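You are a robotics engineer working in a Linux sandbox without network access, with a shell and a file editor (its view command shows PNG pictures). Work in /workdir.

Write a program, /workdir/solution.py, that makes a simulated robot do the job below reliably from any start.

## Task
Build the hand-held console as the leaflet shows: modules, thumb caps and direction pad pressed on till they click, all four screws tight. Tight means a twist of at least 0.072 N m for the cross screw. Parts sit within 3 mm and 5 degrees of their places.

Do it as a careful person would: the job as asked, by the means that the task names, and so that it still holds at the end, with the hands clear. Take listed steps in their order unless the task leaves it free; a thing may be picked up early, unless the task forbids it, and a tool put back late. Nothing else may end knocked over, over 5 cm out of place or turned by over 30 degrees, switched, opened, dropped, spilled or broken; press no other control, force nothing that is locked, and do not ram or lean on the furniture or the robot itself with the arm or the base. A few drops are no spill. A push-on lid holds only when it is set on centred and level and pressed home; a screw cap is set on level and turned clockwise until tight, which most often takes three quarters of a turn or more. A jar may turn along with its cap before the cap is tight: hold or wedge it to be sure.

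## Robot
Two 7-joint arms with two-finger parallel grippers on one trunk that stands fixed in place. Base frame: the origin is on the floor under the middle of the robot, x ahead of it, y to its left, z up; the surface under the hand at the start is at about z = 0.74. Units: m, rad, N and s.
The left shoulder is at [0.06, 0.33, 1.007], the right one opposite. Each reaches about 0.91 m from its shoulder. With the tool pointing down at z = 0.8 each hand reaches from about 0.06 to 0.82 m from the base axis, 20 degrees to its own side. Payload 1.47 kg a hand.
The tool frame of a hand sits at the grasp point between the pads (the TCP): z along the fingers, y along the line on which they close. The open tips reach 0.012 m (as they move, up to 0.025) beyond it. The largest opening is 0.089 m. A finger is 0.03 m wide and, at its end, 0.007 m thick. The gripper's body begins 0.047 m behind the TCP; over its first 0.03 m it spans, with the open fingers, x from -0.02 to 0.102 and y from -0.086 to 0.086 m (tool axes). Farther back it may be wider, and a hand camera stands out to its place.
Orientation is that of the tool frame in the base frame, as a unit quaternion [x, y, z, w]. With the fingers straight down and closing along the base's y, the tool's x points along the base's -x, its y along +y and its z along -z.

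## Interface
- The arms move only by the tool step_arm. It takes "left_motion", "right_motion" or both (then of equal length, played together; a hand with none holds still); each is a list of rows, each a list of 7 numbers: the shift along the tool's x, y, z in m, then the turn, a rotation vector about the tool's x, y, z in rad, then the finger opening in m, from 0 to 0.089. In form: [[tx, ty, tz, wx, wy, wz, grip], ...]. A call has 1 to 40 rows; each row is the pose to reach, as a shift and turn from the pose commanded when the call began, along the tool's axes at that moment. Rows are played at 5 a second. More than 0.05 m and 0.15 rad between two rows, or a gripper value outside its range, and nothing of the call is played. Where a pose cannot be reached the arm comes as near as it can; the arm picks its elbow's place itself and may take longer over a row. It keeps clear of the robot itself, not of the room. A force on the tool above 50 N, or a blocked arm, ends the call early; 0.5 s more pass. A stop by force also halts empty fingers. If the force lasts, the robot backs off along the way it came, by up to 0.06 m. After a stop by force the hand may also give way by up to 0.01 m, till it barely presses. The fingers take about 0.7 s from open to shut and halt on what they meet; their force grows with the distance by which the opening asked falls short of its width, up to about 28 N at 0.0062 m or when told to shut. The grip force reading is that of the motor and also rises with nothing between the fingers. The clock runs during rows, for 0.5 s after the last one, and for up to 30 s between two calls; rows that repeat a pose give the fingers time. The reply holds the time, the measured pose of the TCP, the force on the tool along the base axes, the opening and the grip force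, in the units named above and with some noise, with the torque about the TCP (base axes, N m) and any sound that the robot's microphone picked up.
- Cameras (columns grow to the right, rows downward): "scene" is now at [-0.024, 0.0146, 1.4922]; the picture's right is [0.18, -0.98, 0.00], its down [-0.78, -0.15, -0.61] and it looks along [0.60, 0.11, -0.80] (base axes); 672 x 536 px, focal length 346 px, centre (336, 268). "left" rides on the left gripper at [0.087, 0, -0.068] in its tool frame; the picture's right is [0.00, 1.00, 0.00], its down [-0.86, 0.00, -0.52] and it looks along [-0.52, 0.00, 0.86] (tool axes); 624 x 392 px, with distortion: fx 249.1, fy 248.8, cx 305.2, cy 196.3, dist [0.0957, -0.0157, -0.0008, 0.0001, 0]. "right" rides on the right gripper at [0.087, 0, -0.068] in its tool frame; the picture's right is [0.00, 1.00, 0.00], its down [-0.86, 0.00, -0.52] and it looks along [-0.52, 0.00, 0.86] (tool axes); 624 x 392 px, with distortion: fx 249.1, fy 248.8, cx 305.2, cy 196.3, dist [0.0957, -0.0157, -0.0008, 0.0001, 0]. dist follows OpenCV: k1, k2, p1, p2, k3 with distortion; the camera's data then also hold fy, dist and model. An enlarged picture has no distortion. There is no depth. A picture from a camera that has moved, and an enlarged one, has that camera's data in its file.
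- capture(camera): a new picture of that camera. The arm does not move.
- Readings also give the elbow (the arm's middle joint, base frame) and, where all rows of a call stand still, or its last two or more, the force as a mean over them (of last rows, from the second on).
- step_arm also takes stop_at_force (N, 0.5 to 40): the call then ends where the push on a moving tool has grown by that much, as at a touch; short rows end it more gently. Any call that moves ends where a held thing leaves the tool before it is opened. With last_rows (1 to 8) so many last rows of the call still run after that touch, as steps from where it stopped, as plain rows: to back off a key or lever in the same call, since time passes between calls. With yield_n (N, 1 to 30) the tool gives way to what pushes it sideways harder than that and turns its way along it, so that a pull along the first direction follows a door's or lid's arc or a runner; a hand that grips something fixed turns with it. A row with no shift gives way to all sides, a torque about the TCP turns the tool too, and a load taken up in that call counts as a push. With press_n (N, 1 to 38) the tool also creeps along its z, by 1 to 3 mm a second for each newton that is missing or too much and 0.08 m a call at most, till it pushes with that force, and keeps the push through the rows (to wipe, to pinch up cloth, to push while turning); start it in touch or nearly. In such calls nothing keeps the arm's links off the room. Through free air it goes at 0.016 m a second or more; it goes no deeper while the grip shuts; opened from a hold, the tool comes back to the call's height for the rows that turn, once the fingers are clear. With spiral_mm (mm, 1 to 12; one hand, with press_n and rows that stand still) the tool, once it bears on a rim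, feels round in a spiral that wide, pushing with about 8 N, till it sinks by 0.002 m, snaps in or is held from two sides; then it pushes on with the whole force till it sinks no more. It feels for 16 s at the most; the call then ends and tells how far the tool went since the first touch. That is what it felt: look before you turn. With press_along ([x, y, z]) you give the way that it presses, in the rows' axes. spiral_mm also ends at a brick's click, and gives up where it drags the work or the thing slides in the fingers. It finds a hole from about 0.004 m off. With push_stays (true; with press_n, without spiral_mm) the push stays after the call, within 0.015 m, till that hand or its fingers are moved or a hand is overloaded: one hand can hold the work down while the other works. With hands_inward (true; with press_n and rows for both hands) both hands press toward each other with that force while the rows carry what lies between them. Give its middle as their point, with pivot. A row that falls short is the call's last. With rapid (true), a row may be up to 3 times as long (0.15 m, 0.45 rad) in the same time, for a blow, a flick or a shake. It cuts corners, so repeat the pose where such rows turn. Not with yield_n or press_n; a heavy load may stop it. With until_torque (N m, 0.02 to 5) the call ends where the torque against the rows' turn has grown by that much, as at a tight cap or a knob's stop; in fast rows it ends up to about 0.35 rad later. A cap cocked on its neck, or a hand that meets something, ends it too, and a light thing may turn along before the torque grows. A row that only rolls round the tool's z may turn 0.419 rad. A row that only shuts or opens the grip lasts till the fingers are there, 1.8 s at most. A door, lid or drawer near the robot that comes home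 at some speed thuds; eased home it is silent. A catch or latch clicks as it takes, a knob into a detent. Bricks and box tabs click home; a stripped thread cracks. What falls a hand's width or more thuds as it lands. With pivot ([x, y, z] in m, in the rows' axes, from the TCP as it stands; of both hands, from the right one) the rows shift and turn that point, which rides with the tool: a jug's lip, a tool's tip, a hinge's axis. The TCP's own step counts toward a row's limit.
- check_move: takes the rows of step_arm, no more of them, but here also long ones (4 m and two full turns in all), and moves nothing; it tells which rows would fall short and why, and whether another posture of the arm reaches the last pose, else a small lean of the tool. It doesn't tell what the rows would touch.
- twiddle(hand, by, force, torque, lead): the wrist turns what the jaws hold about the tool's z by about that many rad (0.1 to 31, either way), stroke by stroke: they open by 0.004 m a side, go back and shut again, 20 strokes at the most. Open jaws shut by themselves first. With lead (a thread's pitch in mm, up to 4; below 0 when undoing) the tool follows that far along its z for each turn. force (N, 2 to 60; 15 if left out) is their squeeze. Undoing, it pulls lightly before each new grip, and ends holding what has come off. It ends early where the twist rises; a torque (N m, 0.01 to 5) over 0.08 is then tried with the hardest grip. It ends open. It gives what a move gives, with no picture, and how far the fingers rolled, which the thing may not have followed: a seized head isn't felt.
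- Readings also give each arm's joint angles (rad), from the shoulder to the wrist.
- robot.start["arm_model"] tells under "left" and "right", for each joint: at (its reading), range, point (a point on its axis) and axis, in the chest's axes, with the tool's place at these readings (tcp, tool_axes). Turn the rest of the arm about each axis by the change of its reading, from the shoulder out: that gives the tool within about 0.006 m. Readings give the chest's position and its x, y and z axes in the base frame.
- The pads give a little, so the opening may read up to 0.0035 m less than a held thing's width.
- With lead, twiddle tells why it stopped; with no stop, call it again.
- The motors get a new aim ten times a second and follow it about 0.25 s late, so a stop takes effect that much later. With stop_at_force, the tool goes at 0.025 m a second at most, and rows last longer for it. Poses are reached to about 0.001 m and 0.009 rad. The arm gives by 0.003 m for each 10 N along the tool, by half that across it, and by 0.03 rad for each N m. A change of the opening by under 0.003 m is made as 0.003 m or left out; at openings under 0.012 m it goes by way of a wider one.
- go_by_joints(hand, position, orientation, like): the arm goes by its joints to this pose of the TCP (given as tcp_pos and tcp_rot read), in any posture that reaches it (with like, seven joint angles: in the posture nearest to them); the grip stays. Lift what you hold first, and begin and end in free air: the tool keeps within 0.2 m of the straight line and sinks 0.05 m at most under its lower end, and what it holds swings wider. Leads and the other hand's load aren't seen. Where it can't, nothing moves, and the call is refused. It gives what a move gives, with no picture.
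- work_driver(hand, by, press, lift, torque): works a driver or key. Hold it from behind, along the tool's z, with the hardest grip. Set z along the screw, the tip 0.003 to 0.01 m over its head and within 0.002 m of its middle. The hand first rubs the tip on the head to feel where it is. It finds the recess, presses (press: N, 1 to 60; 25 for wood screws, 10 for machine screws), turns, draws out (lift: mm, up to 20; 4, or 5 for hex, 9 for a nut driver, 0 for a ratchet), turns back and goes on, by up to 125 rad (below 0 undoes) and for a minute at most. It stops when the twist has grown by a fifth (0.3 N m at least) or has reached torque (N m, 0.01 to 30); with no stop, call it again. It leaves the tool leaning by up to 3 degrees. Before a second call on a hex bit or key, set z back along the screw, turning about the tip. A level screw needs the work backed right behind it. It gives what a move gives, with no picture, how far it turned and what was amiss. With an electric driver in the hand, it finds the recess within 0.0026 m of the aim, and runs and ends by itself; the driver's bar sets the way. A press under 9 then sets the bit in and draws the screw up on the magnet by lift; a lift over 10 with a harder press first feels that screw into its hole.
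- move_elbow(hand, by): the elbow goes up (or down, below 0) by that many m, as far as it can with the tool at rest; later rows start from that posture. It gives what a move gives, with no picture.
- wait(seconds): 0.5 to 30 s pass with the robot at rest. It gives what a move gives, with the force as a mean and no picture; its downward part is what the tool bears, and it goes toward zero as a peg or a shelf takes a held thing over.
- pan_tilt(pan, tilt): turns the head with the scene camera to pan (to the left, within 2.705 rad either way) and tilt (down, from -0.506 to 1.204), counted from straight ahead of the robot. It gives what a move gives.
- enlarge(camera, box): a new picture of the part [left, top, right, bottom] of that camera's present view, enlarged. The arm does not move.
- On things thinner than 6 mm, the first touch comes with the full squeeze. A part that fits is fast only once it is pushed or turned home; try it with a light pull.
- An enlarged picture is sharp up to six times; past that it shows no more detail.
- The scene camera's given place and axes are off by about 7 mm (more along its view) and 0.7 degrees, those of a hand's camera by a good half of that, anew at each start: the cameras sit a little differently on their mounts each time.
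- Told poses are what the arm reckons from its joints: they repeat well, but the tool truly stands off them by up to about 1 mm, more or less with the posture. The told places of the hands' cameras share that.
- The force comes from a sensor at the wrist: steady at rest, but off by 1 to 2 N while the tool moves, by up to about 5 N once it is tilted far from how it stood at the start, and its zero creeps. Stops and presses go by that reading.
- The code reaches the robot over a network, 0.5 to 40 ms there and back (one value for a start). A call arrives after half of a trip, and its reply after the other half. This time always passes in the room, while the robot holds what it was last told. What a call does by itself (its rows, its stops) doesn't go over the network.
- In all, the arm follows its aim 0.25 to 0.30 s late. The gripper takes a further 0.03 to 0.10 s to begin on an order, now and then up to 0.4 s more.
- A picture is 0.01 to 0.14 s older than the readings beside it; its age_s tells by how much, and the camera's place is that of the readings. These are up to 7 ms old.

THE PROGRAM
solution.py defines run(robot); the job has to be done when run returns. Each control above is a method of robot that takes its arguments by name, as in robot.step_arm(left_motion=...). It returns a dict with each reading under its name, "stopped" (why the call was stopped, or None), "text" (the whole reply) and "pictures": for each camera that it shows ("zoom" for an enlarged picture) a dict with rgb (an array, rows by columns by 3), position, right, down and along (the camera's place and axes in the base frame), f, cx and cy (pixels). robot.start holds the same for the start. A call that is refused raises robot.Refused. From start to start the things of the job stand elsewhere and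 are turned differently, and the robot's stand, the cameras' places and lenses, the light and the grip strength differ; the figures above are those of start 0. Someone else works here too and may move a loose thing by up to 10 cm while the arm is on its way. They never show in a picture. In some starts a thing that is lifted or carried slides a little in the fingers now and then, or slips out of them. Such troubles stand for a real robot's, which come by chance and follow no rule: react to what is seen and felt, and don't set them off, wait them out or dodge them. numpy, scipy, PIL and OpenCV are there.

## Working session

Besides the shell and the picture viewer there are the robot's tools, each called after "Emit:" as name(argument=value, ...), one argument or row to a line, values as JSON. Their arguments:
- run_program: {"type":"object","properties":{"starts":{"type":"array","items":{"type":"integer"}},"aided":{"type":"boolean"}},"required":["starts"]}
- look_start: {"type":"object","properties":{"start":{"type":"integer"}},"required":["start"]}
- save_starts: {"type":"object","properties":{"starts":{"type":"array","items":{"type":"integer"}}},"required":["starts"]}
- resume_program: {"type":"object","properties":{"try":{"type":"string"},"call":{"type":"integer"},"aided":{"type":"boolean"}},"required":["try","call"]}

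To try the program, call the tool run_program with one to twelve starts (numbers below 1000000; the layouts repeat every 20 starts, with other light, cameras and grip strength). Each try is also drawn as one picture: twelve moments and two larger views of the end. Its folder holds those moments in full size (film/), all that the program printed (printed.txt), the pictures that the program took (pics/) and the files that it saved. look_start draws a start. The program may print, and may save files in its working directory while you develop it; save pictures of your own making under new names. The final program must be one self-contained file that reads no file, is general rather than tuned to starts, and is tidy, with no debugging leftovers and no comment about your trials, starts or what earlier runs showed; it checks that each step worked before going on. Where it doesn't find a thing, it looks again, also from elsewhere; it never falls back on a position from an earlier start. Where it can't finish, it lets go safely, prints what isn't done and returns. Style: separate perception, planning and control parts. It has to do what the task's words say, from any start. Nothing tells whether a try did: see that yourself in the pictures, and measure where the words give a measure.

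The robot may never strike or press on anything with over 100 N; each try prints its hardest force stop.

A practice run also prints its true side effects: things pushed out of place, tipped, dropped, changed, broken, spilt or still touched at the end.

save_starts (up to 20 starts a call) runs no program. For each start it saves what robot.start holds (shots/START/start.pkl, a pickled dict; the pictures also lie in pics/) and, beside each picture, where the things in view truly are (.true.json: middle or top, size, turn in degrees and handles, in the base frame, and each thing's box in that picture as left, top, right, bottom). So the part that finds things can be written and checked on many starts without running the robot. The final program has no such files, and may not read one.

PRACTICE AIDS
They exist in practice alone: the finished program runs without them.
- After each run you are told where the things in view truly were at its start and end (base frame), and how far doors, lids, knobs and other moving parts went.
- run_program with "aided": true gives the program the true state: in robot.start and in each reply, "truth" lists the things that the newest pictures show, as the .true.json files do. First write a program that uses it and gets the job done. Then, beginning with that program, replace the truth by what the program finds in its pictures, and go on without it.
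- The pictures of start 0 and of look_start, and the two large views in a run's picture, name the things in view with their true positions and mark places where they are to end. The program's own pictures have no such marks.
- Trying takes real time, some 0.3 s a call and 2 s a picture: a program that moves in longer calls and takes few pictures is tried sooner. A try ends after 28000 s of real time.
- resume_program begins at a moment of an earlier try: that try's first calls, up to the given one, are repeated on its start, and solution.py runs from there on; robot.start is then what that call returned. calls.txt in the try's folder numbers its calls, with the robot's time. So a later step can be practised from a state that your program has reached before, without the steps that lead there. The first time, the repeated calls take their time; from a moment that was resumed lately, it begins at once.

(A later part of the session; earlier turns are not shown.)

```bash
cd /workdir; cat src/e_planning.py
```

```text
# ======================================================================== planning: arms and grips

DOWN = np.diag([1.0, -1.0, -1.0, 1.0])
CAMERA_LEAN = np.arctan2(0.5175, 0.8557)
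CAMERA = shift(0.087, 0, -0.068) @ turn_y(-CAMERA_LEAN) @ turn_z(np.pi / 2)
WIDE_OPEN = 0.089
SHOULDER_RADIUS, POST_ROOM = 0.165, 0.225
BENCH = 0.74
ABOVE_ALL = BENCH + 0.066
BODY = np.array([(x, y, z) for x in (-0.025, 0.105) for y in (-0.086, 0, 0.086) for z in (-0.047, -0.08)]
                + [(0.125, y, z) for y in (-0.05, 0.05) for z in (-0.06, -0.12)]
                + [(0.056 * np.cos(a), 0.056 * np.sin(a), z) for a in np.arange(12) * np.pi / 6
                   for z in (-0.077, -0.12, -0.18, -0.24, -0.3)])


def finger_points(width):
    """Points on the outside of both fingers, in the tool frame."""
    half, tip = width / 2, finger_reach(width)
    ends = [(x, y, 0.0 if abs(x) < 0.014 else -0.002) for x in np.linspace(-0.015, 0.015, 11) for y in (0, 0.0035, 0.007)]
    backs = [(x, 0.0145, z) for x in np.linspace(-0.0095, 0.0095, 5) for z in (-0.009, -0.02)]
    return np.array([(x, side * (half + y), tip + z) for x, y, z in ends + backs for side in (-1, 1)])


def corners_of(shape):
    return np.array(list(itertools.product((-0.5, 0.5), (-0.5, 0.5), (0, 1)))) * shape.size


def equivalents(shape, pose, steps=12):
    """The poses in which the part looks the same."""
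    period = shape.period or 2 * np.pi / steps
    return [pose @ turn_z(k * period) for k in range(int(round(2 * np.pi / period)))]


class Kinematics:
    """One arm's joints, from the model that the robot gives."""

    def __init__(self, model, chest):
        self.axes = unit(model["axis"]) @ chest[:3, :3].T
        self.points = apply(chest, model["point"])
        self.at = np.array(model["at"])
        self.low, self.high = np.array(model["range"]).T
        self.tool = chest @ frame(Rotation.from_matrix(np.array(model["tool_axes"]).T).as_matrix(), model["tcp"])
        self.shoulder = self.points[0]
        self.posts = np.array([self.shoulder, self.shoulder * [1, -1, 1], self.shoulder * [-1, 0, 1]])[:, :2]
        self.barred = []

    def forward(self, joints):
        """The tool's pose, and a point on each joint's axis with that axis."""
        rot, pos = np.eye(3), np.zeros(3)
        points, axes = np.empty((7, 3)), np.empty((7, 3))
        for k, (point, axis, angle) in enumerate(zip(self.points, self.axes, joints - self.at)):
            points[k], axes[k] = rot @ point + pos, rot @ axis
            rot = rot @ rotation(axis, angle)
            pos = points[k] - rot @ point
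        return frame(rot, pos) @ self.tool, points, axes

    def seed(self, pose):
        wrist = pose[:3, 3] - 0.247 * pose[:3, 2] - self.shoulder
        joints = np.array([np.sign(self.axes[0, 2]) * np.arctan2(wrist[1], wrist[0]), 0.3, 0, 1.5, 0, 1.3, 0])
        tool, _, axes = self.forward(joints)
        rest = tool[:3, :3].T @ pose[:3, :3]
        joints[6] = np.arctan2(rest[1, 0] - rest[0, 1], rest[0, 0] + rest[1, 1]) * np.sign(axes[6] @ tool[:3, 2])
        return joints

    def solve(self, pose, seed=None):
        """Joint angles for the pose, with the elbow up; None where there are none."""
        if np.linalg.norm(pose[:3, 3] - 0.2 * pose[:3, 2] - self.shoulder) > 0.79:
            return None
        joints = self.seed(pose) if seed is None else np.array(seed, float)
        for _ in range(50):
            tool, points, axes = self.forward(joints)
            miss = np.r_[pose[:3, 3] - tool[:3, 3], 0.3 * Rotation.from_matrix(pose[:3, :3] @ tool[:3, :3].T).as_rotvec(),
                         -0.004 * joints[2]]
            jacobian = np.vstack([np.cross(axes, tool[:3, 3] - points).T, 0.3 * axes.T, 0.004 * np.eye(7)[2]])
            change = np.linalg.solve(jacobian.T @ jacobian + 1e-5 * np.eye(7), jacobian.T @ miss)
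            joints = wrap(joints + change * min(1.0, 0.4 / max(np.abs(change).max(), 1e-9)))
            joints[3] = np.clip(joints[3] % (2 * np.pi), 0.45, 3.3) if joints[3] < -2 else max(joints[3], 0.45)
            if np.abs(change).max() < 1e-3:
                break
        within = np.all((joints > self.low + 0.03) & (joints < self.high - 0.03))
        return joints if within and np.linalg.norm(miss[:6]) < 1 * MM else None

    def strain(self, pose):
        """How awkward the pose is for the arm; infinite where it should not be tried."""
        joints = self.solve(pose)
        if joints is None:
            return np.inf
        room = np.minimum(joints - self.low, self.high - joints)
        points = self.forward(joints)[1]
        wrist = np.r_[points[[4, 6]], apply(pose, [(0, 0, -0.07)])]
        off_posts = np.linalg.norm(wrist[:, None, :2] - self.posts, axis=2).min()
        if joints[3] < 0.6 or room.min() < 0.1 or points[3:6, 2].min() < BENCH + 0.13 or off_posts < POST_ROOM:
            return np.inf
        refusals = sum(apart(pose, other) < 0.12 and pose[:3, 2] @ other[:3, 2] > 0.85 for other in self.barred)
        return float(3 * np.clip(0.5 - room, 0, None).sum() + 3 * max(0.0, 1.0 - joints[3])
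                     + 2 * max(0.0, 0.35 - abs(joints[5])) + 0.1 * abs(joints[6]) + 0.1 * abs(joints[4])
                     + 30 * max(0.0, POST_ROOM + 0.05 - off_posts) + 3 * refusals)

    def route(self, start, goal, depth=3):
        """Postures between which joint motion keeps the tool near the straight line."""
        middle = self.forward((start + goal) / 2)[0]
        straight = (self.forward(start)[0][:3, 3] + self.forward(goal)[0][:3, 3]) / 2
        away = middle[:3, 3] - straight
        if depth and (np.linalg.norm(away) > 0.06 or away[2] < -0.008):
            via = self.solve(frame(middle[:3, :3], straight), (start + goal) / 2)
            if via is not None:
                return self.route(start, via, depth - 1) + self.route(via, goal, depth - 1)
        return [goal]


class Room:
    """What the hands have to keep off: the bench and the leaflet at its back."""

    def __init__(self):
        self.foot, self.half_width = flat(0.78, 0.1, BENCH, 0), 2.0

    def gaps(self, points):
        """How far the points are in front of the leaflet's face, or beside it."""
        local = apply(inverse(self.foot @ turn_y(LEAFLET_LEAN)), points)
        return np.maximum(-local[..., 0], np.abs(local[..., 1]) - self.half_width)

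    def gap(self, points):
        return float(self.gaps(points).min())

    def crowding(self, tool, width):
        """By how much the gripper at this pose comes nearer to the leaflet than it should; infinite on the bench."""
        body = apply(tool, BODY)
        if body[:, 2].min() < BENCH + 0.031:
            return np.inf
        return max(0.0, 0.008 - self.gap(body), 0.003 - self.gap(apply(tool, finger_points(width))))

    def admits(self, tool, width):
        return self.crowding(tool, width) == 0


class Grip:
    """A way to take a part: where the finger tips are in the part's frame, and how far apart.

    At a yaw of zero the fingers close along the part's y. A lean turns the tool about that line, a roll across it.
    `edge` is how far from the middle of the fingers' ends the part is taken, `axle` the height of a lying round part.
    """

    def __init__(self, x, y, tips, yaw, width, play=12, edge=0, lean=0.0, roll=0.0, axle=None, risk=0.0):
        self.tips, self.width = tips * MM, width * MM
        self.opening = min(WIDE_OPEN, self.width + play * MM)
        self.slant = float(np.hypot(lean, roll))
        self.cost = risk + 2 * self.slant
        tool = (flat(x * MM, y * MM, 0, yaw) @ DOWN @ turn_y(lean) @ turn_x(roll)
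                @ shift(-edge * MM, 0, -finger_reach(self.width)))
        lack = self.tips - apply(tool, np.r_[finger_points(self.width), finger_points(self.opening)])[:, 2].min()
        aside = 0.0 if axle is None else (axle * MM - lack) * np.tan(roll)
        self.tool = shift(z=lack) @ turn_z(yaw) @ shift(y=aside) @ turn_z(-yaw) @ tool

    def footprint(self):
        """Points of the part's frame that the fingers sweep or lean over, with a margin."""
        ys = np.linspace(self.width / 2, self.opening / 2 + 0.0095, 12)
        return apply(self.tool, [(x, side * y, finger_reach(self.width) - back) for x in np.linspace(-0.017, 0.017, 24)
                                 for y in ys for side in (-1, 1) for back in (0, 0, 0.012)])


def either_way(x, y, tips, yaw, width, play=12, leans=(0,), rolls=(0,), edge=9):
    """A grip with the camera on one side or the other. A leaning one takes the part near the lower finger corner."""
    return [Grip(x, y, tips, yaw + turn, width, play, -edge * np.sign(lean), lean, roll)
            for turn in (0, np.pi) for lean in leans for roll in rolls]


def looking_at(point, distance, yaw, slant=0.0):
    """The tool's pose at which the camera has the point a little above the middle of its picture.

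    Without a slant the camera is right over the point; with one it stands off to the tool's x.
    """
    rot = turn_z(yaw) @ DOWN @ turn_y(CAMERA_LEAN - 0.17 - slant)
    sight = (rot @ CAMERA)[:3, :3] @ [0, -np.sin(0.17), np.cos(0.17)]
    return frame(rot[:3, :3], np.asarray(point) - distance * sight - rot[:3, :3] @ CAMERA[:3, 3])


def spread_out(poses, count):
    """Some of the poses, as differently turned as can be."""
    turns = Rotation.from_matrix([pose[:3, :3] for pose in poses])
    axes = np.array([pose[:3, 2] for pose in poses])
    nearest, chosen = np.full(len(poses), np.inf), [0]
    while len(chosen) < min(count, len(poses)):
        last = chosen[-1]
        other = (turns * turns[last].inv()).magnitude() + np.linalg.norm(axes - axes[last], axis=1)
        nearest = np.minimum(nearest, other)
        chosen.append(int(np.argmax(nearest)))
    return [poses[k] for k in chosen]


def free_places(survey, room, size, margin, yaws):
    """Level poses at which a thing of this size stands on bare bench, with the room left round each."""
    places = np.stack(np.meshgrid(np.arange(0.28, 0.68, 0.008), np.arange(-0.3, 0.45, 0.008)), axis=-1).reshape(-1, 2)
    radius = min(size[1] / 2, 0.014)
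    xs, ys = (np.linspace(radius - s / 2, s / 2 - radius, int(s / 0.012) + 1) for s in size[:2])
    spots = np.array([(x, y, 0) for x in xs for y in ys])
    for yaw in yaws:
        spare = room[survey.plan.cells(places[:, None] + apply(turn_z(yaw), spots)[:, :2])].min(axis=1) - radius
        yield yaw, places[spare > margin], spare[spare > margin]


def relay_places(survey, shape, pose, shoulders):
    """Free places for a part that both hands reach, the best first."""
    room = survey.room(without=[(shape, pose)])
    found = []
    for yaw, places, spare in free_places(survey, room, shape.size, 0.012, np.radians(np.arange(0, 180, 30))):
        reach = np.linalg.norm(places[:, None] - np.array(shoulders)[:, :2], axis=2)
        cost = (10 * np.clip(np.maximum(reach - 0.58, 0.36 - reach), 0, None).sum(axis=1)
                + 30 * np.clip(0.045 - spare, 0, None) + 0.5 * np.linalg.norm(places - pose[:2, 3], axis=1)
                + 20 * np.clip(survey.front_edge() + 0.06 + shape.radius / 2 - places[:, 0], 0, None))
        if len(places):
            found += [(cost.min(), flat(*places[np.argmin(cost)], survey.height, yaw + turn)) for turn in (0, np.pi)]
    return sorted(found, key=lambda entry: entry[0])


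def work_spot(survey, seen_at, shoulders):
    """Where the back shell is best built on: within reach of the nearer hand for sure, and of both if possible."""
    room = survey.room(without=[(BACK, seen_at)])
    near, far = sorted(shoulders, key=lambda shoulder: np.linalg.norm(shoulder - seen_at[:3, 3]))
    best = np.inf, seen_at
    here = [(yaw_of(seen_at), seen_at[None, :2, 3], np.array([0.03]))]
    options = free_places(survey, room, BACK.size, 0.012, yaw_of(seen_at) + np.radians(np.arange(-90, 90, 10)))
    for moved, (yaw, places, spare) in enumerate(itertools.chain(here, options)):
        if not len(places):
            continue
        corners, ends = (places[:, None] + apply(turn_z(yaw), points)[:, :2]
                         for points in (corners_of(BACK)[::2], [(-0.086, 0, 0), (0.086, 0, 0)]))
        first, second = np.linalg.norm(corners - near[:2], axis=2), np.linalg.norm(ends - far[:2], axis=2)
        cost = (40 * np.clip(np.maximum(first - 0.68, 0.29 - first), 0, None).max(axis=1)
                + np.clip(15 * np.maximum(second - 0.65, 0.33 - second).max(axis=1), 0, 0.9) + 0.5 * second.max(axis=1)
                + 20 * np.clip(survey.front_edge() + 0.05 - corners[..., 0].min(axis=1), 0, None)
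                + 30 * np.clip(0.032 - spare, 0, None) + 0.05 * abs(wrap(yaw - yaw_of(seen_at))) + 0.1 * bool(moved))
        if cost.min() < best[0]:
            best = cost.min(), flat(*places[np.argmin(cost)], seen_at[2, 3], yaw)
    return best[1]

# ======================================================================== planning: the steps of the leaflet

QUARTER = np.pi / 2
LEANS = (0, 0.3, -0.3, 0.6, -0.6)


class Step:
    """One part and its seat in the console.

    `guide` is the fitted part that the seat belongs to, `entry` the height over the seat at which the part
    first meets it, and `slack` the height up to which a part that has come to rest counts as gone in. A part that
    clicks home has a `crown`, the point on its top where it may be pressed, and the `forces` that it takes while
    it is held.
    """

    def __init__(self, shape, seat, guide, grips, entry, slack=2.0, crown=None, forces=()):
        self.shape, self.seat, self.guide, self.grips = shape, shift(*np.array(seat) * MM), guide, grips
        self.entry, self.slack, self.forces = entry * MM, slack * MM, forces
        self.crown = None if crown is None else np.array(crown) * MM

    def seats(self):
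        """The poses in the console that the part may be brought to."""
        return [seat @ inverse(self.shape.own) for seat in equivalents(self.shape.body, self.seat, 24)]


def two_ways(tips, along_y, along_x, **slants):
    return either_way(0, 0, tips, 0, along_y, **slants) + either_way(0, 0, tips, QUARTER, along_x, **slants)


def screw_grips(leans, turns=(0,), skews=(0,)):
    """Grips on a lying screw's head, near a finger corner. Fingers that come askew turn the screw as they close."""
    grips = []
    for turn, skew, lean in itertools.product(turns, skews, leans):
        tips, edge = (-0.2, 3 / np.tan(2 * lean) - 14.5 * np.sign(lean)) if lean else (0.9, -11.5)
        grips += [Grip(0, 0, tips, turn + skew, 9, 10 - 16 * abs(roll) + 4 * abs(skew), edge, lean, roll, 4.7, 2 * abs(skew))
                  for roll in ((0,) if skew else (0, 0.12, -0.12))]
    return grips


INNER_STEPS = [
    *(Step(SPEAKER, (x, -31, 3), BACK, [Grip(0, 0, 3.8, 0, 28)], 4) for x in (-57.5, 57.5)),
    Step(BATTERY, (0, 7, 3), BACK, two_ways(3.8, 36, 60), 4),
    Step(BOARD, (0, 4, 13), BACK, either_way(86, -16, 15, QUARTER, 28.6), 7),
    Step(AMPLIFIER, (33.15, 4, 15.8), BOARD, either_way(-6, 0, 2.5, 0, 34), 6, 8, (0, 3, 14.4), (10,)),
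    Step(PROCESSOR, (-23.75, 4, 15.8), BOARD, either_way(0, 0, 2.5, 0, 40), 6, 8, (0, 0, 14.6), (10,)),
    Step(SCREEN, (0, 4, 31.5), BOARD, either_way(0, 0, 1, 0, 58), 5),
    Step(FRONT, (0, 0, 14), BACK, either_way(0, -39, 21.5, 0, 32, 16), 26, 4.5),
]
SCREW_STEPS = [Step(LYING_SCREW, (x, y, 48.2), FRONT, screw_grips([0]), 3.3, 2.0) for x, y in SCREW_HOLES]
OUTER_STEPS = [
    Step(PAD, (-86, -12, 35.3), FRONT, [Grip(0, 0, 9, 0, 27)], 7, 3.5, (0, 0, 14), (10, 19)),
    *(Step(CAP, (x, 23, 36), FRONT, [Grip(0, 0, 10.5, 0, 19)], 9, 4, (0, 0, 15), (6, 11)) for x in (-86, 86)),
]
LOOSE_GRIPS = {
    BACK: either_way(0, -53.5, 4.5, 0, 3, 20) + either_way(0, 53.5, 4.5, 0, 3, 14),
    SPEAKER: [Grip(0, 0, 1.5, 0, 28, edge=-9 * np.sign(lean), lean=lean) for lean in LEANS],
    BATTERY: two_ways(1.5, 36, 60, leans=LEANS),
    BOARD: [grip for yaw in (QUARTER, QUARTER - 0.7, QUARTER + 0.7)
            for grip in either_way(86, -16, 15, yaw, 28.6, leans=LEANS, edge=4)],
    AMPLIFIER: two_ways(1.5, 34, 24, leans=LEANS),
    PROCESSOR: two_ways(1.5, 40, 40, leans=LEANS),
    SCREEN: either_way(0, 0, 1, 0, 58, leans=LEANS, edge=13),
    FRONT: either_way(0, -39, 12, 0, 32, 16, leans=LEANS) + either_way(0, 43, 12, 0, 24, 16, leans=LEANS),
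    PAD: [Grip(0, 0, 6, 0, 27, edge=-9 * np.sign(lean), lean=lean) for lean in LEANS],
    CAP: [Grip(0, 0, 6, 0, 19, edge=-9 * np.sign(lean), lean=lean) for lean in LEANS],
    LYING_SCREW: screw_grips(LEANS + (0.8, -0.8), (0, np.pi), (0, 0.45, -0.45, 0.85, -0.85)),
    LYING_DRIVER: [Grip(15, 0, 2 - 3 * abs(roll), 0, 27, 12 - 10 * abs(roll), roll=roll, axle=12.3)
                   for roll in (0, 0.15, -0.15, 0.27, -0.27, 0.38, -0.38)],
}
PLATE = 42 * MM
FROM_BEHIND = shift(z=74.5 * MM) @ turn_x(np.pi)
HANDLE_WIDTH, SHANK_WIDTH = 32 * MM, 6 * MM


def tip_of(load):
    """The held screwdriver's tip in the tool frame."""
    return apply(load.hold @ LYING_DRIVER.own, (0, 0, DRIVER_TIP))


class Console:
    """Where the console stands and what has been fitted so far."""

    def __init__(self):
        self.pose = None
        self.fitted = []

    def blockers(self, but=None):
        return [(shape.solids, self.pose @ seat) for shape, seat in self.fitted if shape is not but]

    def seat_of(self, part):
        return next(seat for shape, seat in self.fitted if shape is part)

    def pose_of(self, part):
        return self.pose @ self.seat_of(part)

    def gap(self, points):
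        """How far the points are from the console and from all that stands out of it."""
        outline = np.array([box(0, 0, 0.24, 0.11, 0, 0.051)])
        return np.inf if self.pose is None else clearance(points, outline, self.pose)

    def top_shell(self):
        return FRONT if any(shape is FRONT for shape, _ in self.fitted) else BACK

    def correct(self, part, seen_at):
        self.pose = seen_at @ inverse(self.seat_of(part))


class Way:
    """A way to move a part: by which hand and grip, from which of its like poses, to where and at what cost."""

    def __init__(self, cost=np.inf, hand=None, grip=None, start=None, goal=None):
        self.cost, self.hand, self.grip, self.start, self.goal = cost, hand, grip, start, goal


def cheapest(ways):
    return min(ways, key=lambda way: way.cost, default=Way())


class Planner:
    """Chooses hands, grips and places to look from."""

    def __init__(self, hands, room, console):
        self.hands, self.room, self.console = hands, room, console
        self.failed_grasps = []

    def viewpoint(self, point, distance, hands):
        """A hand and a pose from which its camera looks down on the point."""
        ways = []
        for hand in hands:
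            outward = np.arctan2(*(point - hand.arm.shoulder)[1::-1])
            far = 3 * np.linalg.norm(point - hand.arm.shoulder) + 0.2 * hand.parked
            for turn, slant in itertools.product((0, -0.7, 0.7, -1.5, 1.5, 3), (0, -0.3, 0.3, -0.6)):
                pose = hand.raised(looking_at(point, distance, outward + turn, slant))
                if self.room.admits(pose, WIDE_OPEN):
                    ways.append(Way(hand.arm.strain(pose) + far + 2 * abs(slant) + 0.05 * abs(turn), hand, goal=pose))
                    if ways[-1].cost < far + 0.25:
                        break
        return cheapest(ways)

    def calibration_poses(self, hand, pose):
        """Poses from which the hand's camera sees a shell from many sides."""
        poses = [hand.raised(looking_at(apply(pose, (x, 0, 0)), distance, yaw, slant))
                 for x, distance, slant in ((0, 0.2, 0), (0.04, 0.21, 0.37), (-0.04, 0.21, 0.37), (0, 0.24, -0.35))
                 for yaw in np.radians([0, 45, -45, 90, -90, 135, -135, 180])]
        poses = [p for p in poses if self.room.admits(p, WIDE_OPEN) and hand.arm.strain(p) < 1.5]
        return sorted(spread_out(poses, 7), key=lambda p: hand.arm.solve(p)[6]) if poses else []

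    def first_within_reach(self, hand, poses):
        """The first of the poses that the hand can take over the things on the bench, or else the last."""
        poses = [hand.raised(pose) for pose in poses]
        return next((p for p in poses if self.room.admits(p, hand.opening) and hand.arm.strain(p) < 3), poses[-1])

    def tool_cost(self, hand, tool, grip):
        crowding = max(self.room.crowding(tool, grip.opening), 0.006 - self.console.gap(apply(tool, BODY)))
        cost = np.inf if crowding > 0.008 else hand.arm.strain(tool)
        return cost if np.isinf(cost) else 600 * crowding + max(cost, hand.arm.strain(shift(z=0.07) @ tool))

    def pick_cost(self, hand, pose, grip, clutter):
        tool = pose @ grip.tool
        cost = self.tool_cost(hand, tool, grip) + grip.cost
        if clutter is not None and pose[2, 3] + grip.tips < BENCH + 0.02:
            cost += 200 * max(0.0, clutter.share(apply(pose, grip.footprint())) - 0.004)
        alike = [apart(tool, failed) < 0.015 and abs(tool[:3, 1] @ failed[:3, 1]) > 0.9 for failed in self.failed_grasps]
        return cost + 2 * sum(alike)

    def seat_cost(self, hand, seat, grip):
        fingers = apply(seat @ grip.tool, finger_points(grip.width + 6 * MM))
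        room = min(clearance(fingers + [0, 0, 1.5 * MM], *blocker) for blocker in self.console.blockers())
        return self.tool_cost(hand, seat @ grip.tool, grip) + 1000 * max(0.0, 2 * MM - room)

    def bench_cost(self, hand, place, grip):
        return self.tool_cost(hand, place @ grip.tool, grip)

    def choose(self, found, goals, grips, cost_there, hands=None):
        """The cheapest way from where the part lies to one of the goals, which come with a cost each."""
        ways = []
        for hand, grip in itertools.product(hands or self.hands, grips):
            here = cheapest(Way(self.pick_cost(hand, pose, grip, found.clutter), start=pose)
                            for pose in equivalents(found.shape, found.pose))
            if here.cost < cheapest(ways).cost:
                there = cheapest(Way(cost + cost_there(hand, goal, grip), goal=goal) for cost, goal in goals)
                ways.append(Way(here.cost + there.cost + 0.1 * hand.parked, hand, grip, here.start, there.goal))
        return cheapest(ways)

    def to_seat(self, step, found):
        seats = [(0, self.console.pose @ seat) for seat in step.seats()]
        return self.choose(found, seats, step.grips, self.seat_cost)

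    def bench_goals(self, shape, pose, survey):
        """Free places for the part that both hands reach, each with a cost."""
        places = relay_places(survey, shape, pose, [hand.arm.shoulder for hand in self.hands])
        if shape.period == 0 and places:
            return [(places[0][0], place) for place in equivalents(shape, places[0][1])]
        return places

    def to_relay(self, step, found, survey):
        """The way to a free place on the bench from which the part is easily fitted."""
        goals = [(cost + self.to_seat(step, Found(found.shape, place)).cost, place)
                 for cost, place in self.bench_goals(found.shape, found.pose, survey)]
        return self.choose(found, [goal for goal in goals if np.isfinite(goal[0])], LOOSE_GRIPS[found.shape],
                           self.bench_cost)

    def aside(self, hand, survey):
        """Where the hand can lay down what it holds."""
        load = hand.load
        way = cheapest(Way(cost + self.bench_cost(hand, place, load.grip), goal=place)
                       for cost, place in self.bench_goals(load.shape, load.source, survey))
        return load.source if np.isinf(way.cost) else way.goal

    def upright(self, hand, point, tip):
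        """The tool's pose, pointing down, that has the tip of what it holds at the point."""
        outward = np.arctan2(*(point - hand.arm.shoulder)[1::-1])
        poses = [flat(*point, outward + turn) @ DOWN @ shift(*-tip) for turn in (0, 0.8, -0.8)]
        return cheapest(Way(hand.arm.strain(pose), goal=pose) for pose in poses)

    def driving_hand(self):
        """The hand that best reaches all four screws with the screwdriver."""
        tip = apply(inverse(FROM_BEHIND), (0, 0, DRIVER_TIP))
        points = [apply(self.console.pose @ step.seat, (0, 0, 0.03)) for step in SCREW_STEPS]
        return cheapest(Way(sum(min(50, self.upright(hand, point, tip).cost) for point in points)
                            - 2 * np.sign(hand.arm.shoulder[1]), hand) for hand in self.hands).hand

    def meeting(self, side_hand, rear_hand, beside):
        """Where the screwdriver is held for the hand that takes it by the neck and the one that takes it from behind."""
        ways = []
        toward = np.sign(rear_hand.arm.shoulder[1])
        for x, y, turn, rise, spin in itertools.product((0.4, 0.48), (-0.07, 0, 0.07), (0, 0.4, -0.4), (0.7, 1.0), (0, 0.5, -0.5)):
            pose = flat(x, y, BENCH + 0.19, toward * QUARTER + turn) @ turn_y(QUARTER - rise) @ turn_z(spin)
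            cost = sum(hand.arm.strain(pose @ tool @ shift(z=-back))
                       for hand, tool in ((side_hand, beside), (rear_hand, FROM_BEHIND)) for back in (0, 0.1))
            ways.append(Way(cost + abs(spin) + abs(turn), goal=pose))
        return cheapest(ways).goal
```

```bash
cd /workdir; cat src/a_geometry.py src/b_models.py
```

```text
"""Builds the hand-held console of the leaflet with a two-armed robot.

Parts of this file: geometry, part models, perception, planning, control and the job itself.
Lengths are in metres, except in the part models, which are written in millimetres.
"""
import itertools

import cv2
import numpy as np
from scipy.optimize import least_squares
from scipy.spatial.transform import Rotation

# ======================================================================== geometry

MM = 0.001
UP = np.array([0.0, 0.0, 1.0])


def unit(v):
    v = np.asarray(v, float)
    return v / np.maximum(np.linalg.norm(v, axis=-1, keepdims=True), 1e-12)


def wrap(angle, period=2 * np.pi):
    return (angle + period / 2) % period - period / 2


def rotation(axis, angle):
    x, y, z = axis
    k = np.array([[0, -z, y], [z, 0, -x], [-y, x, 0]])
    return np.eye(3) + np.sin(angle) * k + (1 - np.cos(angle)) * (k @ k)


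def frame(rot=None, pos=(0, 0, 0)):
    t = np.eye(4)
    t[:3, :3] = np.eye(3) if rot is None else rot
    t[:3, 3] = pos
    return t


def shift(x=0.0, y=0.0, z=0.0):
    return frame(None, (x, y, z))


def turn_x(angle):
    return frame(rotation((1, 0, 0), angle))


def turn_y(angle):
    return frame(rotation((0, 1, 0), angle))


def turn_z(angle):
    return frame(rotation((0, 0, 1), angle))


def flat(x, y, z, yaw):
    return shift(x, y, z) @ turn_z(yaw)


def twist(six):
    """The frame given by a shift and a rotation vector."""
    return frame(Rotation.from_rotvec(six[3:]).as_matrix(), six[:3])


def untwist(t):
    return np.r_[t[:3, 3], Rotation.from_matrix(t[:3, :3]).as_rotvec()]


def inverse(t):
    return frame(t[:3, :3].T, -t[:3, :3].T @ t[:3, 3])


def apply(t, points):
    return np.asarray(points, float) @ t[:3, :3].T + t[:3, 3]


def yaw_of(t):
    return float(np.arctan2(t[1, 0], t[0, 0]))


def tilt_of(t):
    return float(np.arccos(np.clip(t[2, 2], -1, 1)))


def levelled(t):
    return flat(*t[:3, 3], yaw_of(t))


def spun(pose, toward):
    """The pose turned about its own z until its x points as near as can be along the given direction."""
    x, y, _ = np.asarray(toward) @ pose[:3, :3]
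    return pose @ turn_z(np.arctan2(y, x))


def apart(a, b):
    """Distance between two frames in the plane of the bench."""
    return float(np.linalg.norm(a[:2, 3] - b[:2, 3]))


# ======================================================================== part models
# A part's frame has its origin in the middle of its underside. In the finished console x points to
# the player's right and y away from the player.

ALWAYS, OUTWARD, INWARD = 0, 1, -1


def outline_line(a, b, z, seen=ALWAYS, weight=1.0):
    """Points on a level edge from a to b, whose outside lies to the right."""
    a, b = np.array(a, float), np.array(b, float)
    length = np.linalg.norm(b - a)
    count = int(np.clip(length / 2.0, 2, 26))
    margin = min(0.25, 1.5 / length)
    along = unit(b - a)
    return [(*(a + s * (b - a)), z, along[1], -along[0], seen, weight)
            for s in np.linspace(margin, 1 - margin, count)]


def outline_polygon(corners, z, seen=ALWAYS, weight=1.0):
    return [point for a, b in zip(corners, corners[1:] + corners[:1])
            for point in outline_line(a, b, z, seen, weight)]


def outline_rect(x, y, length, width, z, seen=ALWAYS, weight=1.0):
    corners = [(x + sx * length / 2, y + sy * width / 2) for sx, sy in ((-1, -1), (1, -1), (1, 1), (-1, 1))]
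    return outline_polygon(corners, z, seen, weight)


def outline_circle(x, y, diameter, z, seen=ALWAYS, weight=1.0, least=10):
    angles = np.linspace(0, 2 * np.pi, int(np.clip(diameter * 1.6, least, 40)), endpoint=False)
    return [(x + diameter / 2 * np.cos(a), y + diameter / 2 * np.sin(a), z, np.cos(a), np.sin(a), seen, weight)
            for a in angles]


def box(x, y, length, width, bottom, top):
    return x, y, length / 2, width / 2, bottom, top, 0


def cylinder(x, y, diameter, bottom, top):
    return x, y, diameter / 2, diameter / 2, bottom, top, 1


def both_sides(make, places):
    return [item for x, y in places for side in (-1, 1) for item in make(side * x, y)]


class Shape:
    """The visible edges and the solid blocks of a part, with what helps to recognise it.

    `body` is the shape that is fitted in free space, and `own` its pose in this one's frame.
    """

    def __init__(self, name, size, edges, solids, period=2 * np.pi, tint=None, rests=(0,)):
        edges = np.array(edges, float)
        self.name = name
        self.size = np.array(size) * MM
        self.radius = float(np.hypot(*self.size[:2]) / 2)
        self.points = edges[:, :3] * MM
        self.normals = np.c_[edges[:, 3:5], np.zeros(len(edges))]
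        self.tangents = np.cross(UP, self.normals)
        self.seen = edges[:, 5]
        self.weights = edges[:, 6]
        self.solids = np.array(solids, float) * ([MM] * 6 + [1])
        self.period = period
        self.tint = tint
        self.rests = np.array(rests) * MM
        self.body, self.own = self, np.eye(4)

    def edges(self, pose, eye):
        """Edge points and their directions in the base frame, and which of them face the eye."""
        points = apply(pose, self.points)
        facing = np.sum(unit(eye - points) * (self.normals @ pose[:3, :3].T), axis=1)
        return points, self.tangents @ pose[:3, :3].T, (self.seen == ALWAYS) | (facing * self.seen > 0.2)


SCREW_HOLES = [(sx * 110.65, sy * 45.65) for sx, sy in ((-1, -1), (1, 1), (1, -1), (-1, 1))]
CORNERS = [(110.65, -45.65), (110.65, 45.65)]
STUDS = [(94, -22), (94, 30), (20, -22), (20, 33)]
BUTTONS = [(86, -8.4), (86, -23.6), (78.4, -16), (93.6, -16)]

BACK = Shape(
    "back shell", (240, 110, 39),
    outline_rect(0, 0, 240.2, 110.1, 14) + outline_rect(0, 0, 234.1, 104.1, 13.8)
    + both_sides(lambda x, y: outline_rect(x, y, 5.2, 5.2, 39.1, weight=2), CORNERS)
    + both_sides(lambda x, y: outline_circle(x, y, 6.85, 13), STUDS)
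    + both_sides(lambda x, y: outline_circle(x, y, 32, 6.6, weight=0.3), [(57.5, -31)])
    + outline_rect(0, 7, 64.6, 40, 7, weight=0.3),
    [box(0, 0, 240, 110, 0, 3), box(0, -53.5, 240, 3, 0, 14), box(0, 53.5, 240, 3, 0, 14),
     box(-118.5, 0, 3, 110, 0, 14), box(118.5, 0, 3, 110, 0, 14)]
    + both_sides(lambda x, y: [box(x, y, 12, 12, 0, 39)], CORNERS)
    + both_sides(lambda x, y: [cylinder(x, y, 7, 0, 13)], STUDS + [(64, 4)]),
    tint="pale")

BOARD = Shape(
    "main board", (204, 64, 32),
    outline_rect(0, 0, 204, 64.1, 1.5)
    + both_sides(lambda x, y: outline_circle(x, y, 4.5, 1.7, weight=2), [(64, 0)])
    + outline_rect(-23.75, 17, 37.2, 4.9, 8.6) + outline_rect(-23.75, -17, 37.2, 4.9, 8.6)
    + outline_rect(33.15, 14, 21.9, 4.9, 8.6) + outline_rect(33.15, -14, 21.9, 4.9, 8.6)
    + outline_rect(7.95, 0, 13.9, 25.8, 11.1)
    + both_sides(lambda x, y: outline_rect(x, y, 15.9, 15.7, 13.6), [(86, 19)])
    + outline_circle(-86, -16, 18.1, 10.1) + outline_circle(-86, -16, 10, 22.1)
    + outline_circle(86, -16, 28.6, 1.7, OUTWARD)
    + [point for x, y in BUTTONS for point in outline_circle(x, y, 8.5, 32.1)],
    [box(0, 0, 204, 64, 0, 1.6), box(7.95, 0, 14, 26, 1.6, 11), cylinder(86, -16, 28.6, 1.6, 28),
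     cylinder(-86, -16, 18, 1.6, 10), cylinder(-86, -16, 10, 1.6, 22)]
    + [box(x, side * y, length, 4.9, 1.6, 8.6) for x, y, length in ((-23.75, 17, 37.2), (33.15, 14, 21.9))
       for side in (-1, 1)]
    + [cylinder(x, y, 8.5, 28, 32) for x, y in BUTTONS]
    + both_sides(lambda x, y: [box(x, y, 16, 16, 1.6, 13.6), cylinder(x, y, 4, 13, 31)], [(86, 19)])
    + both_sides(lambda x, y: [box(x, y, 9, 9, 1.6, 24.5)], [(47.5, 26.5), (47.5, -26.5)]),
    tint="green", rests=(14, 0))

FRONT = Shape(
    "front shell", (240, 110, 28),
    outline_rect(0, 0, 240.2, 109.9, 28) + outline_rect(0, 4, 94.2, 54.1, 28.2)
    + both_sides(lambda x, y: outline_circle(x, y, 31, 28.2), [(86, -12)])
    + both_sides(lambda x, y: outline_circle(x, y, 21.7, 28.2), [(86, 23)])
    + both_sides(lambda x, y: outline_circle(x, y, 5.5, 28.3, weight=2), CORNERS),
    [box(0, -39, 240, 32, 0, 28), box(0, 43, 240, 24, 0, 28), box(-83.5, 0, 73, 110, 0, 28),
     box(83.5, 0, 73, 110, 0, 28)],
    tint="teal")

SCREEN = Shape(
    "screen", (100, 58, 6),
    outline_rect(0, 0, 99.2, 57.4, 6.1) + outline_rect(0, 0, 99.8, 58, 0, OUTWARD, 0.5),
    [box(0, 0, 100, 58, 0, 6)], period=np.pi, tint="dark", rests=(14, 0))

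BATTERY = Shape(
    "battery", (60, 36, 9.4),
    outline_rect(0, 0, 58, 34.8, 9.4) + outline_rect(0, 0, 59.9, 36, 0, OUTWARD, 0.5)
    + outline_line((-21.6, -17), (-21.6, 17), 9.4, weight=0.5),
    [box(0, 0, 60, 36, 0, 9)], tint="yellow")

SPEAKER = Shape(
    "speaker", (28, 28, 8.6),
    outline_circle(0, 0, 27.9, 8.6) + outline_circle(0, 0, 24.8, 8.6, weight=0.5),
    [cylinder(0, 0, 28, 0, 8.6)], period=0, tint="dark")

PROCESSOR = Shape(
    "processor module", (40, 40, 15),
    outline_rect(0, 0, 40, 40, 7.6) + outline_rect(0, -17.6, 10.1, 3.15, 7.7, weight=2)
    + [point for x in (-10, 10) for point in outline_line((x, -10), (x, 10), 14.6)],
    [box(0, 0, 40, 40, 6, 7.6), box(0, 0, 20, 20, 7.6, 14.6)], tint="blue")

AMPLIFIER = Shape(
    "amplifier module", (24, 34, 15),
    outline_rect(0, 0, 24, 34, 7.6) + outline_rect(0, -14.6, 10.1, 3.15, 7.7, weight=2)
    + both_sides(lambda x, y: outline_circle(x, y, 6.9, 14.4), [(4.4, 3)]),
    [box(0, 0, 24, 34, 6, 7.6)] + both_sides(lambda x, y: [cylinder(x, y, 6.9, 7.6, 14.4)], [(4.4, 3)]),
    tint="red")

CAP = Shape(
    "thumb cap", (19, 19, 15),
    outline_circle(0, 0, 19, 15) + outline_circle(0, 0, 14.8, 0, OUTWARD, 0.5),
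    [cylinder(0, 0, 19, 12.5, 15), cylinder(0, 0, 14.8, 0, 13)], period=0, tint="dark")

PAD = Shape(
    "direction pad", (27, 27, 14),
    [point for k in range(4) for a, b, z in (((4.3, -4.3), (13.5, -4.3), 14), ((13.5, -4.3), (13.5, 4.3), 13.4),
                                            ((13.5, 4.3), (4.3, 4.3), 14))
     for point in outline_line(*apply(turn_z(k * np.pi / 2), [(*a, 0), (*b, 0)])[:, :2], z)],
    [box(0, 0, 27, 8.6, 6, 13.6), box(0, 0, 8.6, 27, 6, 13.6), cylinder(0, 0, 16.5, 0, 6)],
    period=np.pi / 2, tint="orange")

LEAFLET_LEAN = np.radians(28)
LEAFLET = Shape(
    "leaflet", (60, 420, 260),
    [point for y in (-210, -105, 0, 105) for point in outline_line((0, y), (0, y + 105), 0)]
    + [(z * np.tan(LEAFLET_LEAN), side * 210, z, 0, side, ALWAYS, 4) for z in (6, 12, 18, 24) for side in (-1, 1)],
    [box(75, 0, 150, 430, 0, 300)])


class Turned(Shape):
    """A round thing about its own z. Its flanks, given as heights and radii, show as outlines from any side."""

    def __init__(self, name, size, rims, flanks, spacing, solids):
        super().__init__(name, size, rims, solids, period=0)
        self.flanks = np.array([(z, r0 + (z - z0) * (r1 - r0) / (z1 - z0), (r1 - r0) / (z1 - z0))
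                                for flank in flanks for (z0, r0), (z1, r1) in zip(flank, flank[1:])
                                for z in np.arange(z0 + min(spacing, z1 - z0) / 2, z1, spacing)]) * [MM, MM, 1]
        self.weights = np.r_[self.weights, np.ones(2 * len(self.flanks))]

    def edges(self, pose, eye):
        points, tangents, visible = super().edges(pose, eye)
        x, y, z = apply(inverse(pose), eye)
        heights, radii, slopes = np.tile(self.flanks, (2, 1)).T
        grazing = (radii + slopes * (z - heights)) / max(np.hypot(x, y), 1e-6)
        angles = np.arctan2(y, x) + np.repeat((-1, 1), len(self.flanks)) * np.arccos(np.clip(grazing, -1, 1))
        outward = np.c_[np.cos(angles), np.sin(angles), np.zeros(len(angles))]
        return (np.r_[points, apply(pose, outward * radii[:, None] + heights[:, None] * UP)],
                np.r_[tangents, unit(UP + slopes[:, None] * outward) @ pose[:3, :3].T],
                np.r_[visible, np.abs(grazing) < 0.95])


class Lying(Shape):
    """A round thing at rest on the bench, seen from above: a level shape whose x runs from its tip to its back."""

    def __init__(self, turned, own, size, solids, tint):
        points, tangents, visible = turned.edges(own, UP)
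        visible &= ~hidden(points, UP, turned.solids, own)
        rows = [(*point / MM, *unit(np.cross(tangent, UP))[:2], ALWAYS, 1)
                for point, tangent in zip(points[visible], tangents[visible])]
        super().__init__(turned.name, size, rows, solids, tint=tint)
        self.body, self.own = turned, own


def finger_reach(width):
    """How far the finger tips stand beyond the TCP at this opening."""
    return float(np.sqrt(0.055 ** 2 - (width / 2 - 0.009) ** 2) - 0.030)


def gripper_solids(width):
    """The fingers and their links in the tool frame."""
    half, tip = width / 2 / MM, finger_reach(width) / MM
    solids = [solid for side in (-1, 1) for solid in (
        box(0, side * (half + 3.5), 31, 8, tip - 38, tip + 0.5),
        box(0, side * (half + 10.5), 19, 8, tip - 48, tip - 8.5),
        box(0, side * (half / 2 + 28), 30, half + 50, -50, tip - 42))]
    return np.array(solids, float) * ([MM] * 6 + [1])


def hidden(points, eye, solids, pose, inset=0.4 * MM):
    """Which points lie behind one of the solids, seen from the eye."""
    local = inverse(pose)
    start = apply(local, points)[:, None]
    ray = apply(local, eye) - start
    ray = np.where(np.abs(ray) < 1e-9, 1e-9, ray)
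    centre = np.c_[solids[:, :2], solids[:, 4:6].mean(axis=1)]
    half = np.c_[solids[:, 2:4], (solids[:, 5] - solids[:, 4]) / 2] - inset
    ends = np.sort([(centre - half - start) / ray, (centre + half - start) / ray], axis=0)
    enter, leave = np.maximum(ends[0].max(axis=2), 0), np.minimum(ends[1].min(axis=2), 1)
    offset, level = (start - centre)[..., :2], ray[..., :2]
    nearest = np.clip(-(offset * level).sum(axis=2) / (level ** 2).sum(axis=2), enter, leave)
    through_round = np.linalg.norm(offset + nearest[..., None] * level, axis=2) < half[:, 0]
    return ((enter < leave) & ((solids[:, 6] == 0) | through_round)).any(axis=1)


def clearance(points, solids, pose):
    """The least distance from the points to the solids; below zero inside."""
    local = apply(inverse(pose), points)[:, None]
    side = np.abs(local[..., :2] - solids[:, :2])
    gap_box = side - solids[:, 2:4]
    gap_box = np.linalg.norm(np.maximum(gap_box, 0), axis=2) + np.minimum(gap_box.max(axis=2), 0)
    gap = np.where(solids[:, 6] > 0, np.linalg.norm(side, axis=2) - solids[:, 2], gap_box)
    rise = np.maximum(local[..., 2] - solids[:, 5], solids[:, 4] - local[..., 2])
    return float((np.hypot(np.maximum(gap, 0), np.maximum(rise, 0)) + np.minimum(np.maximum(gap, rise), 0)).min())


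SCREW_TIP, SCREW_TOP = -9.5 * MM, 2.5 * MM
SCREW = Turned(
    "screw", (9, 9, 12),
    outline_circle(0, 0, 8.9, -1.5, OUTWARD, least=20) + outline_circle(0, 0, 8.9, 1.1, OUTWARD, least=20)
    + outline_circle(0, 0, 7.35, 2.5, weight=0.5, least=20) + outline_circle(0, 0, 5.7, 2.5, weight=0.5, least=20)
    + outline_circle(0, 0, 3.4, -9.5, OUTWARD, 0.7),
    [[(-8.4, 2.35), (-2.8, 2.35)], [(-1.55, 4.45), (1.2, 4.45)]], 0.75, [cylinder(0, 0, 8.6, -1.5, 2.2)])
LYING_SCREW = Lying(SCREW, shift(z=4.74 * MM) @ turn_y(np.radians(71.3)), (20, 9, 9), [box(-3.5, 0, 13, 9, 0, 9)],
                    "metal")

DRIVER_TIP = -103.3 * MM
BLADE_RIM = outline_circle(0, 0, 6, -87.7, OUTWARD, 3, least=20)
BLADE_FLANKS = [[(-103, 1.2), (-101.5, 2.4), (-99, 2.9), (-88, 2.9)], [(-87, 3), (-6, 3)]]
HANDLE_FLANK = [(0, 10), (1.5, 11.8), (4.5, 13), (9, 13.1), (15, 12.3), (23, 12.5), (30, 13.8), (40, 15.5), (50, 16.2),
                (86, 16.5), (92, 16.2), (96, 15), (99, 12.3), (101, 8.5)]
DRIVER_SOLIDS = [cylinder(0, 0, 5.6, -98, 0), cylinder(0, 0, 23.6, 2, 36), cylinder(0, 0, 29.5, 38, 93)]
BLADE = Turned("blade", (6, 6, 103), BLADE_RIM, BLADE_FLANKS, 2.5, DRIVER_SOLIDS)
DRIVER = Turned(
    "screwdriver", (33, 33, 205),
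    BLADE_RIM + outline_circle(0, 0, 24.6, 23.4, OUTWARD) + outline_circle(0, 0, 32, 85.7, OUTWARD),
    BLADE_FLANKS + [HANDLE_FLANK], 2.5, DRIVER_SOLIDS)
LYING_DRIVER = Lying(DRIVER, shift(z=11.3 * MM) @ turn_y(np.radians(86.3)), (205, 33, 32),
                     [box(-52, 0, 100, 6, 0, 14), box(50, 0, 104, 32, 0, 31)], "yellow")
```

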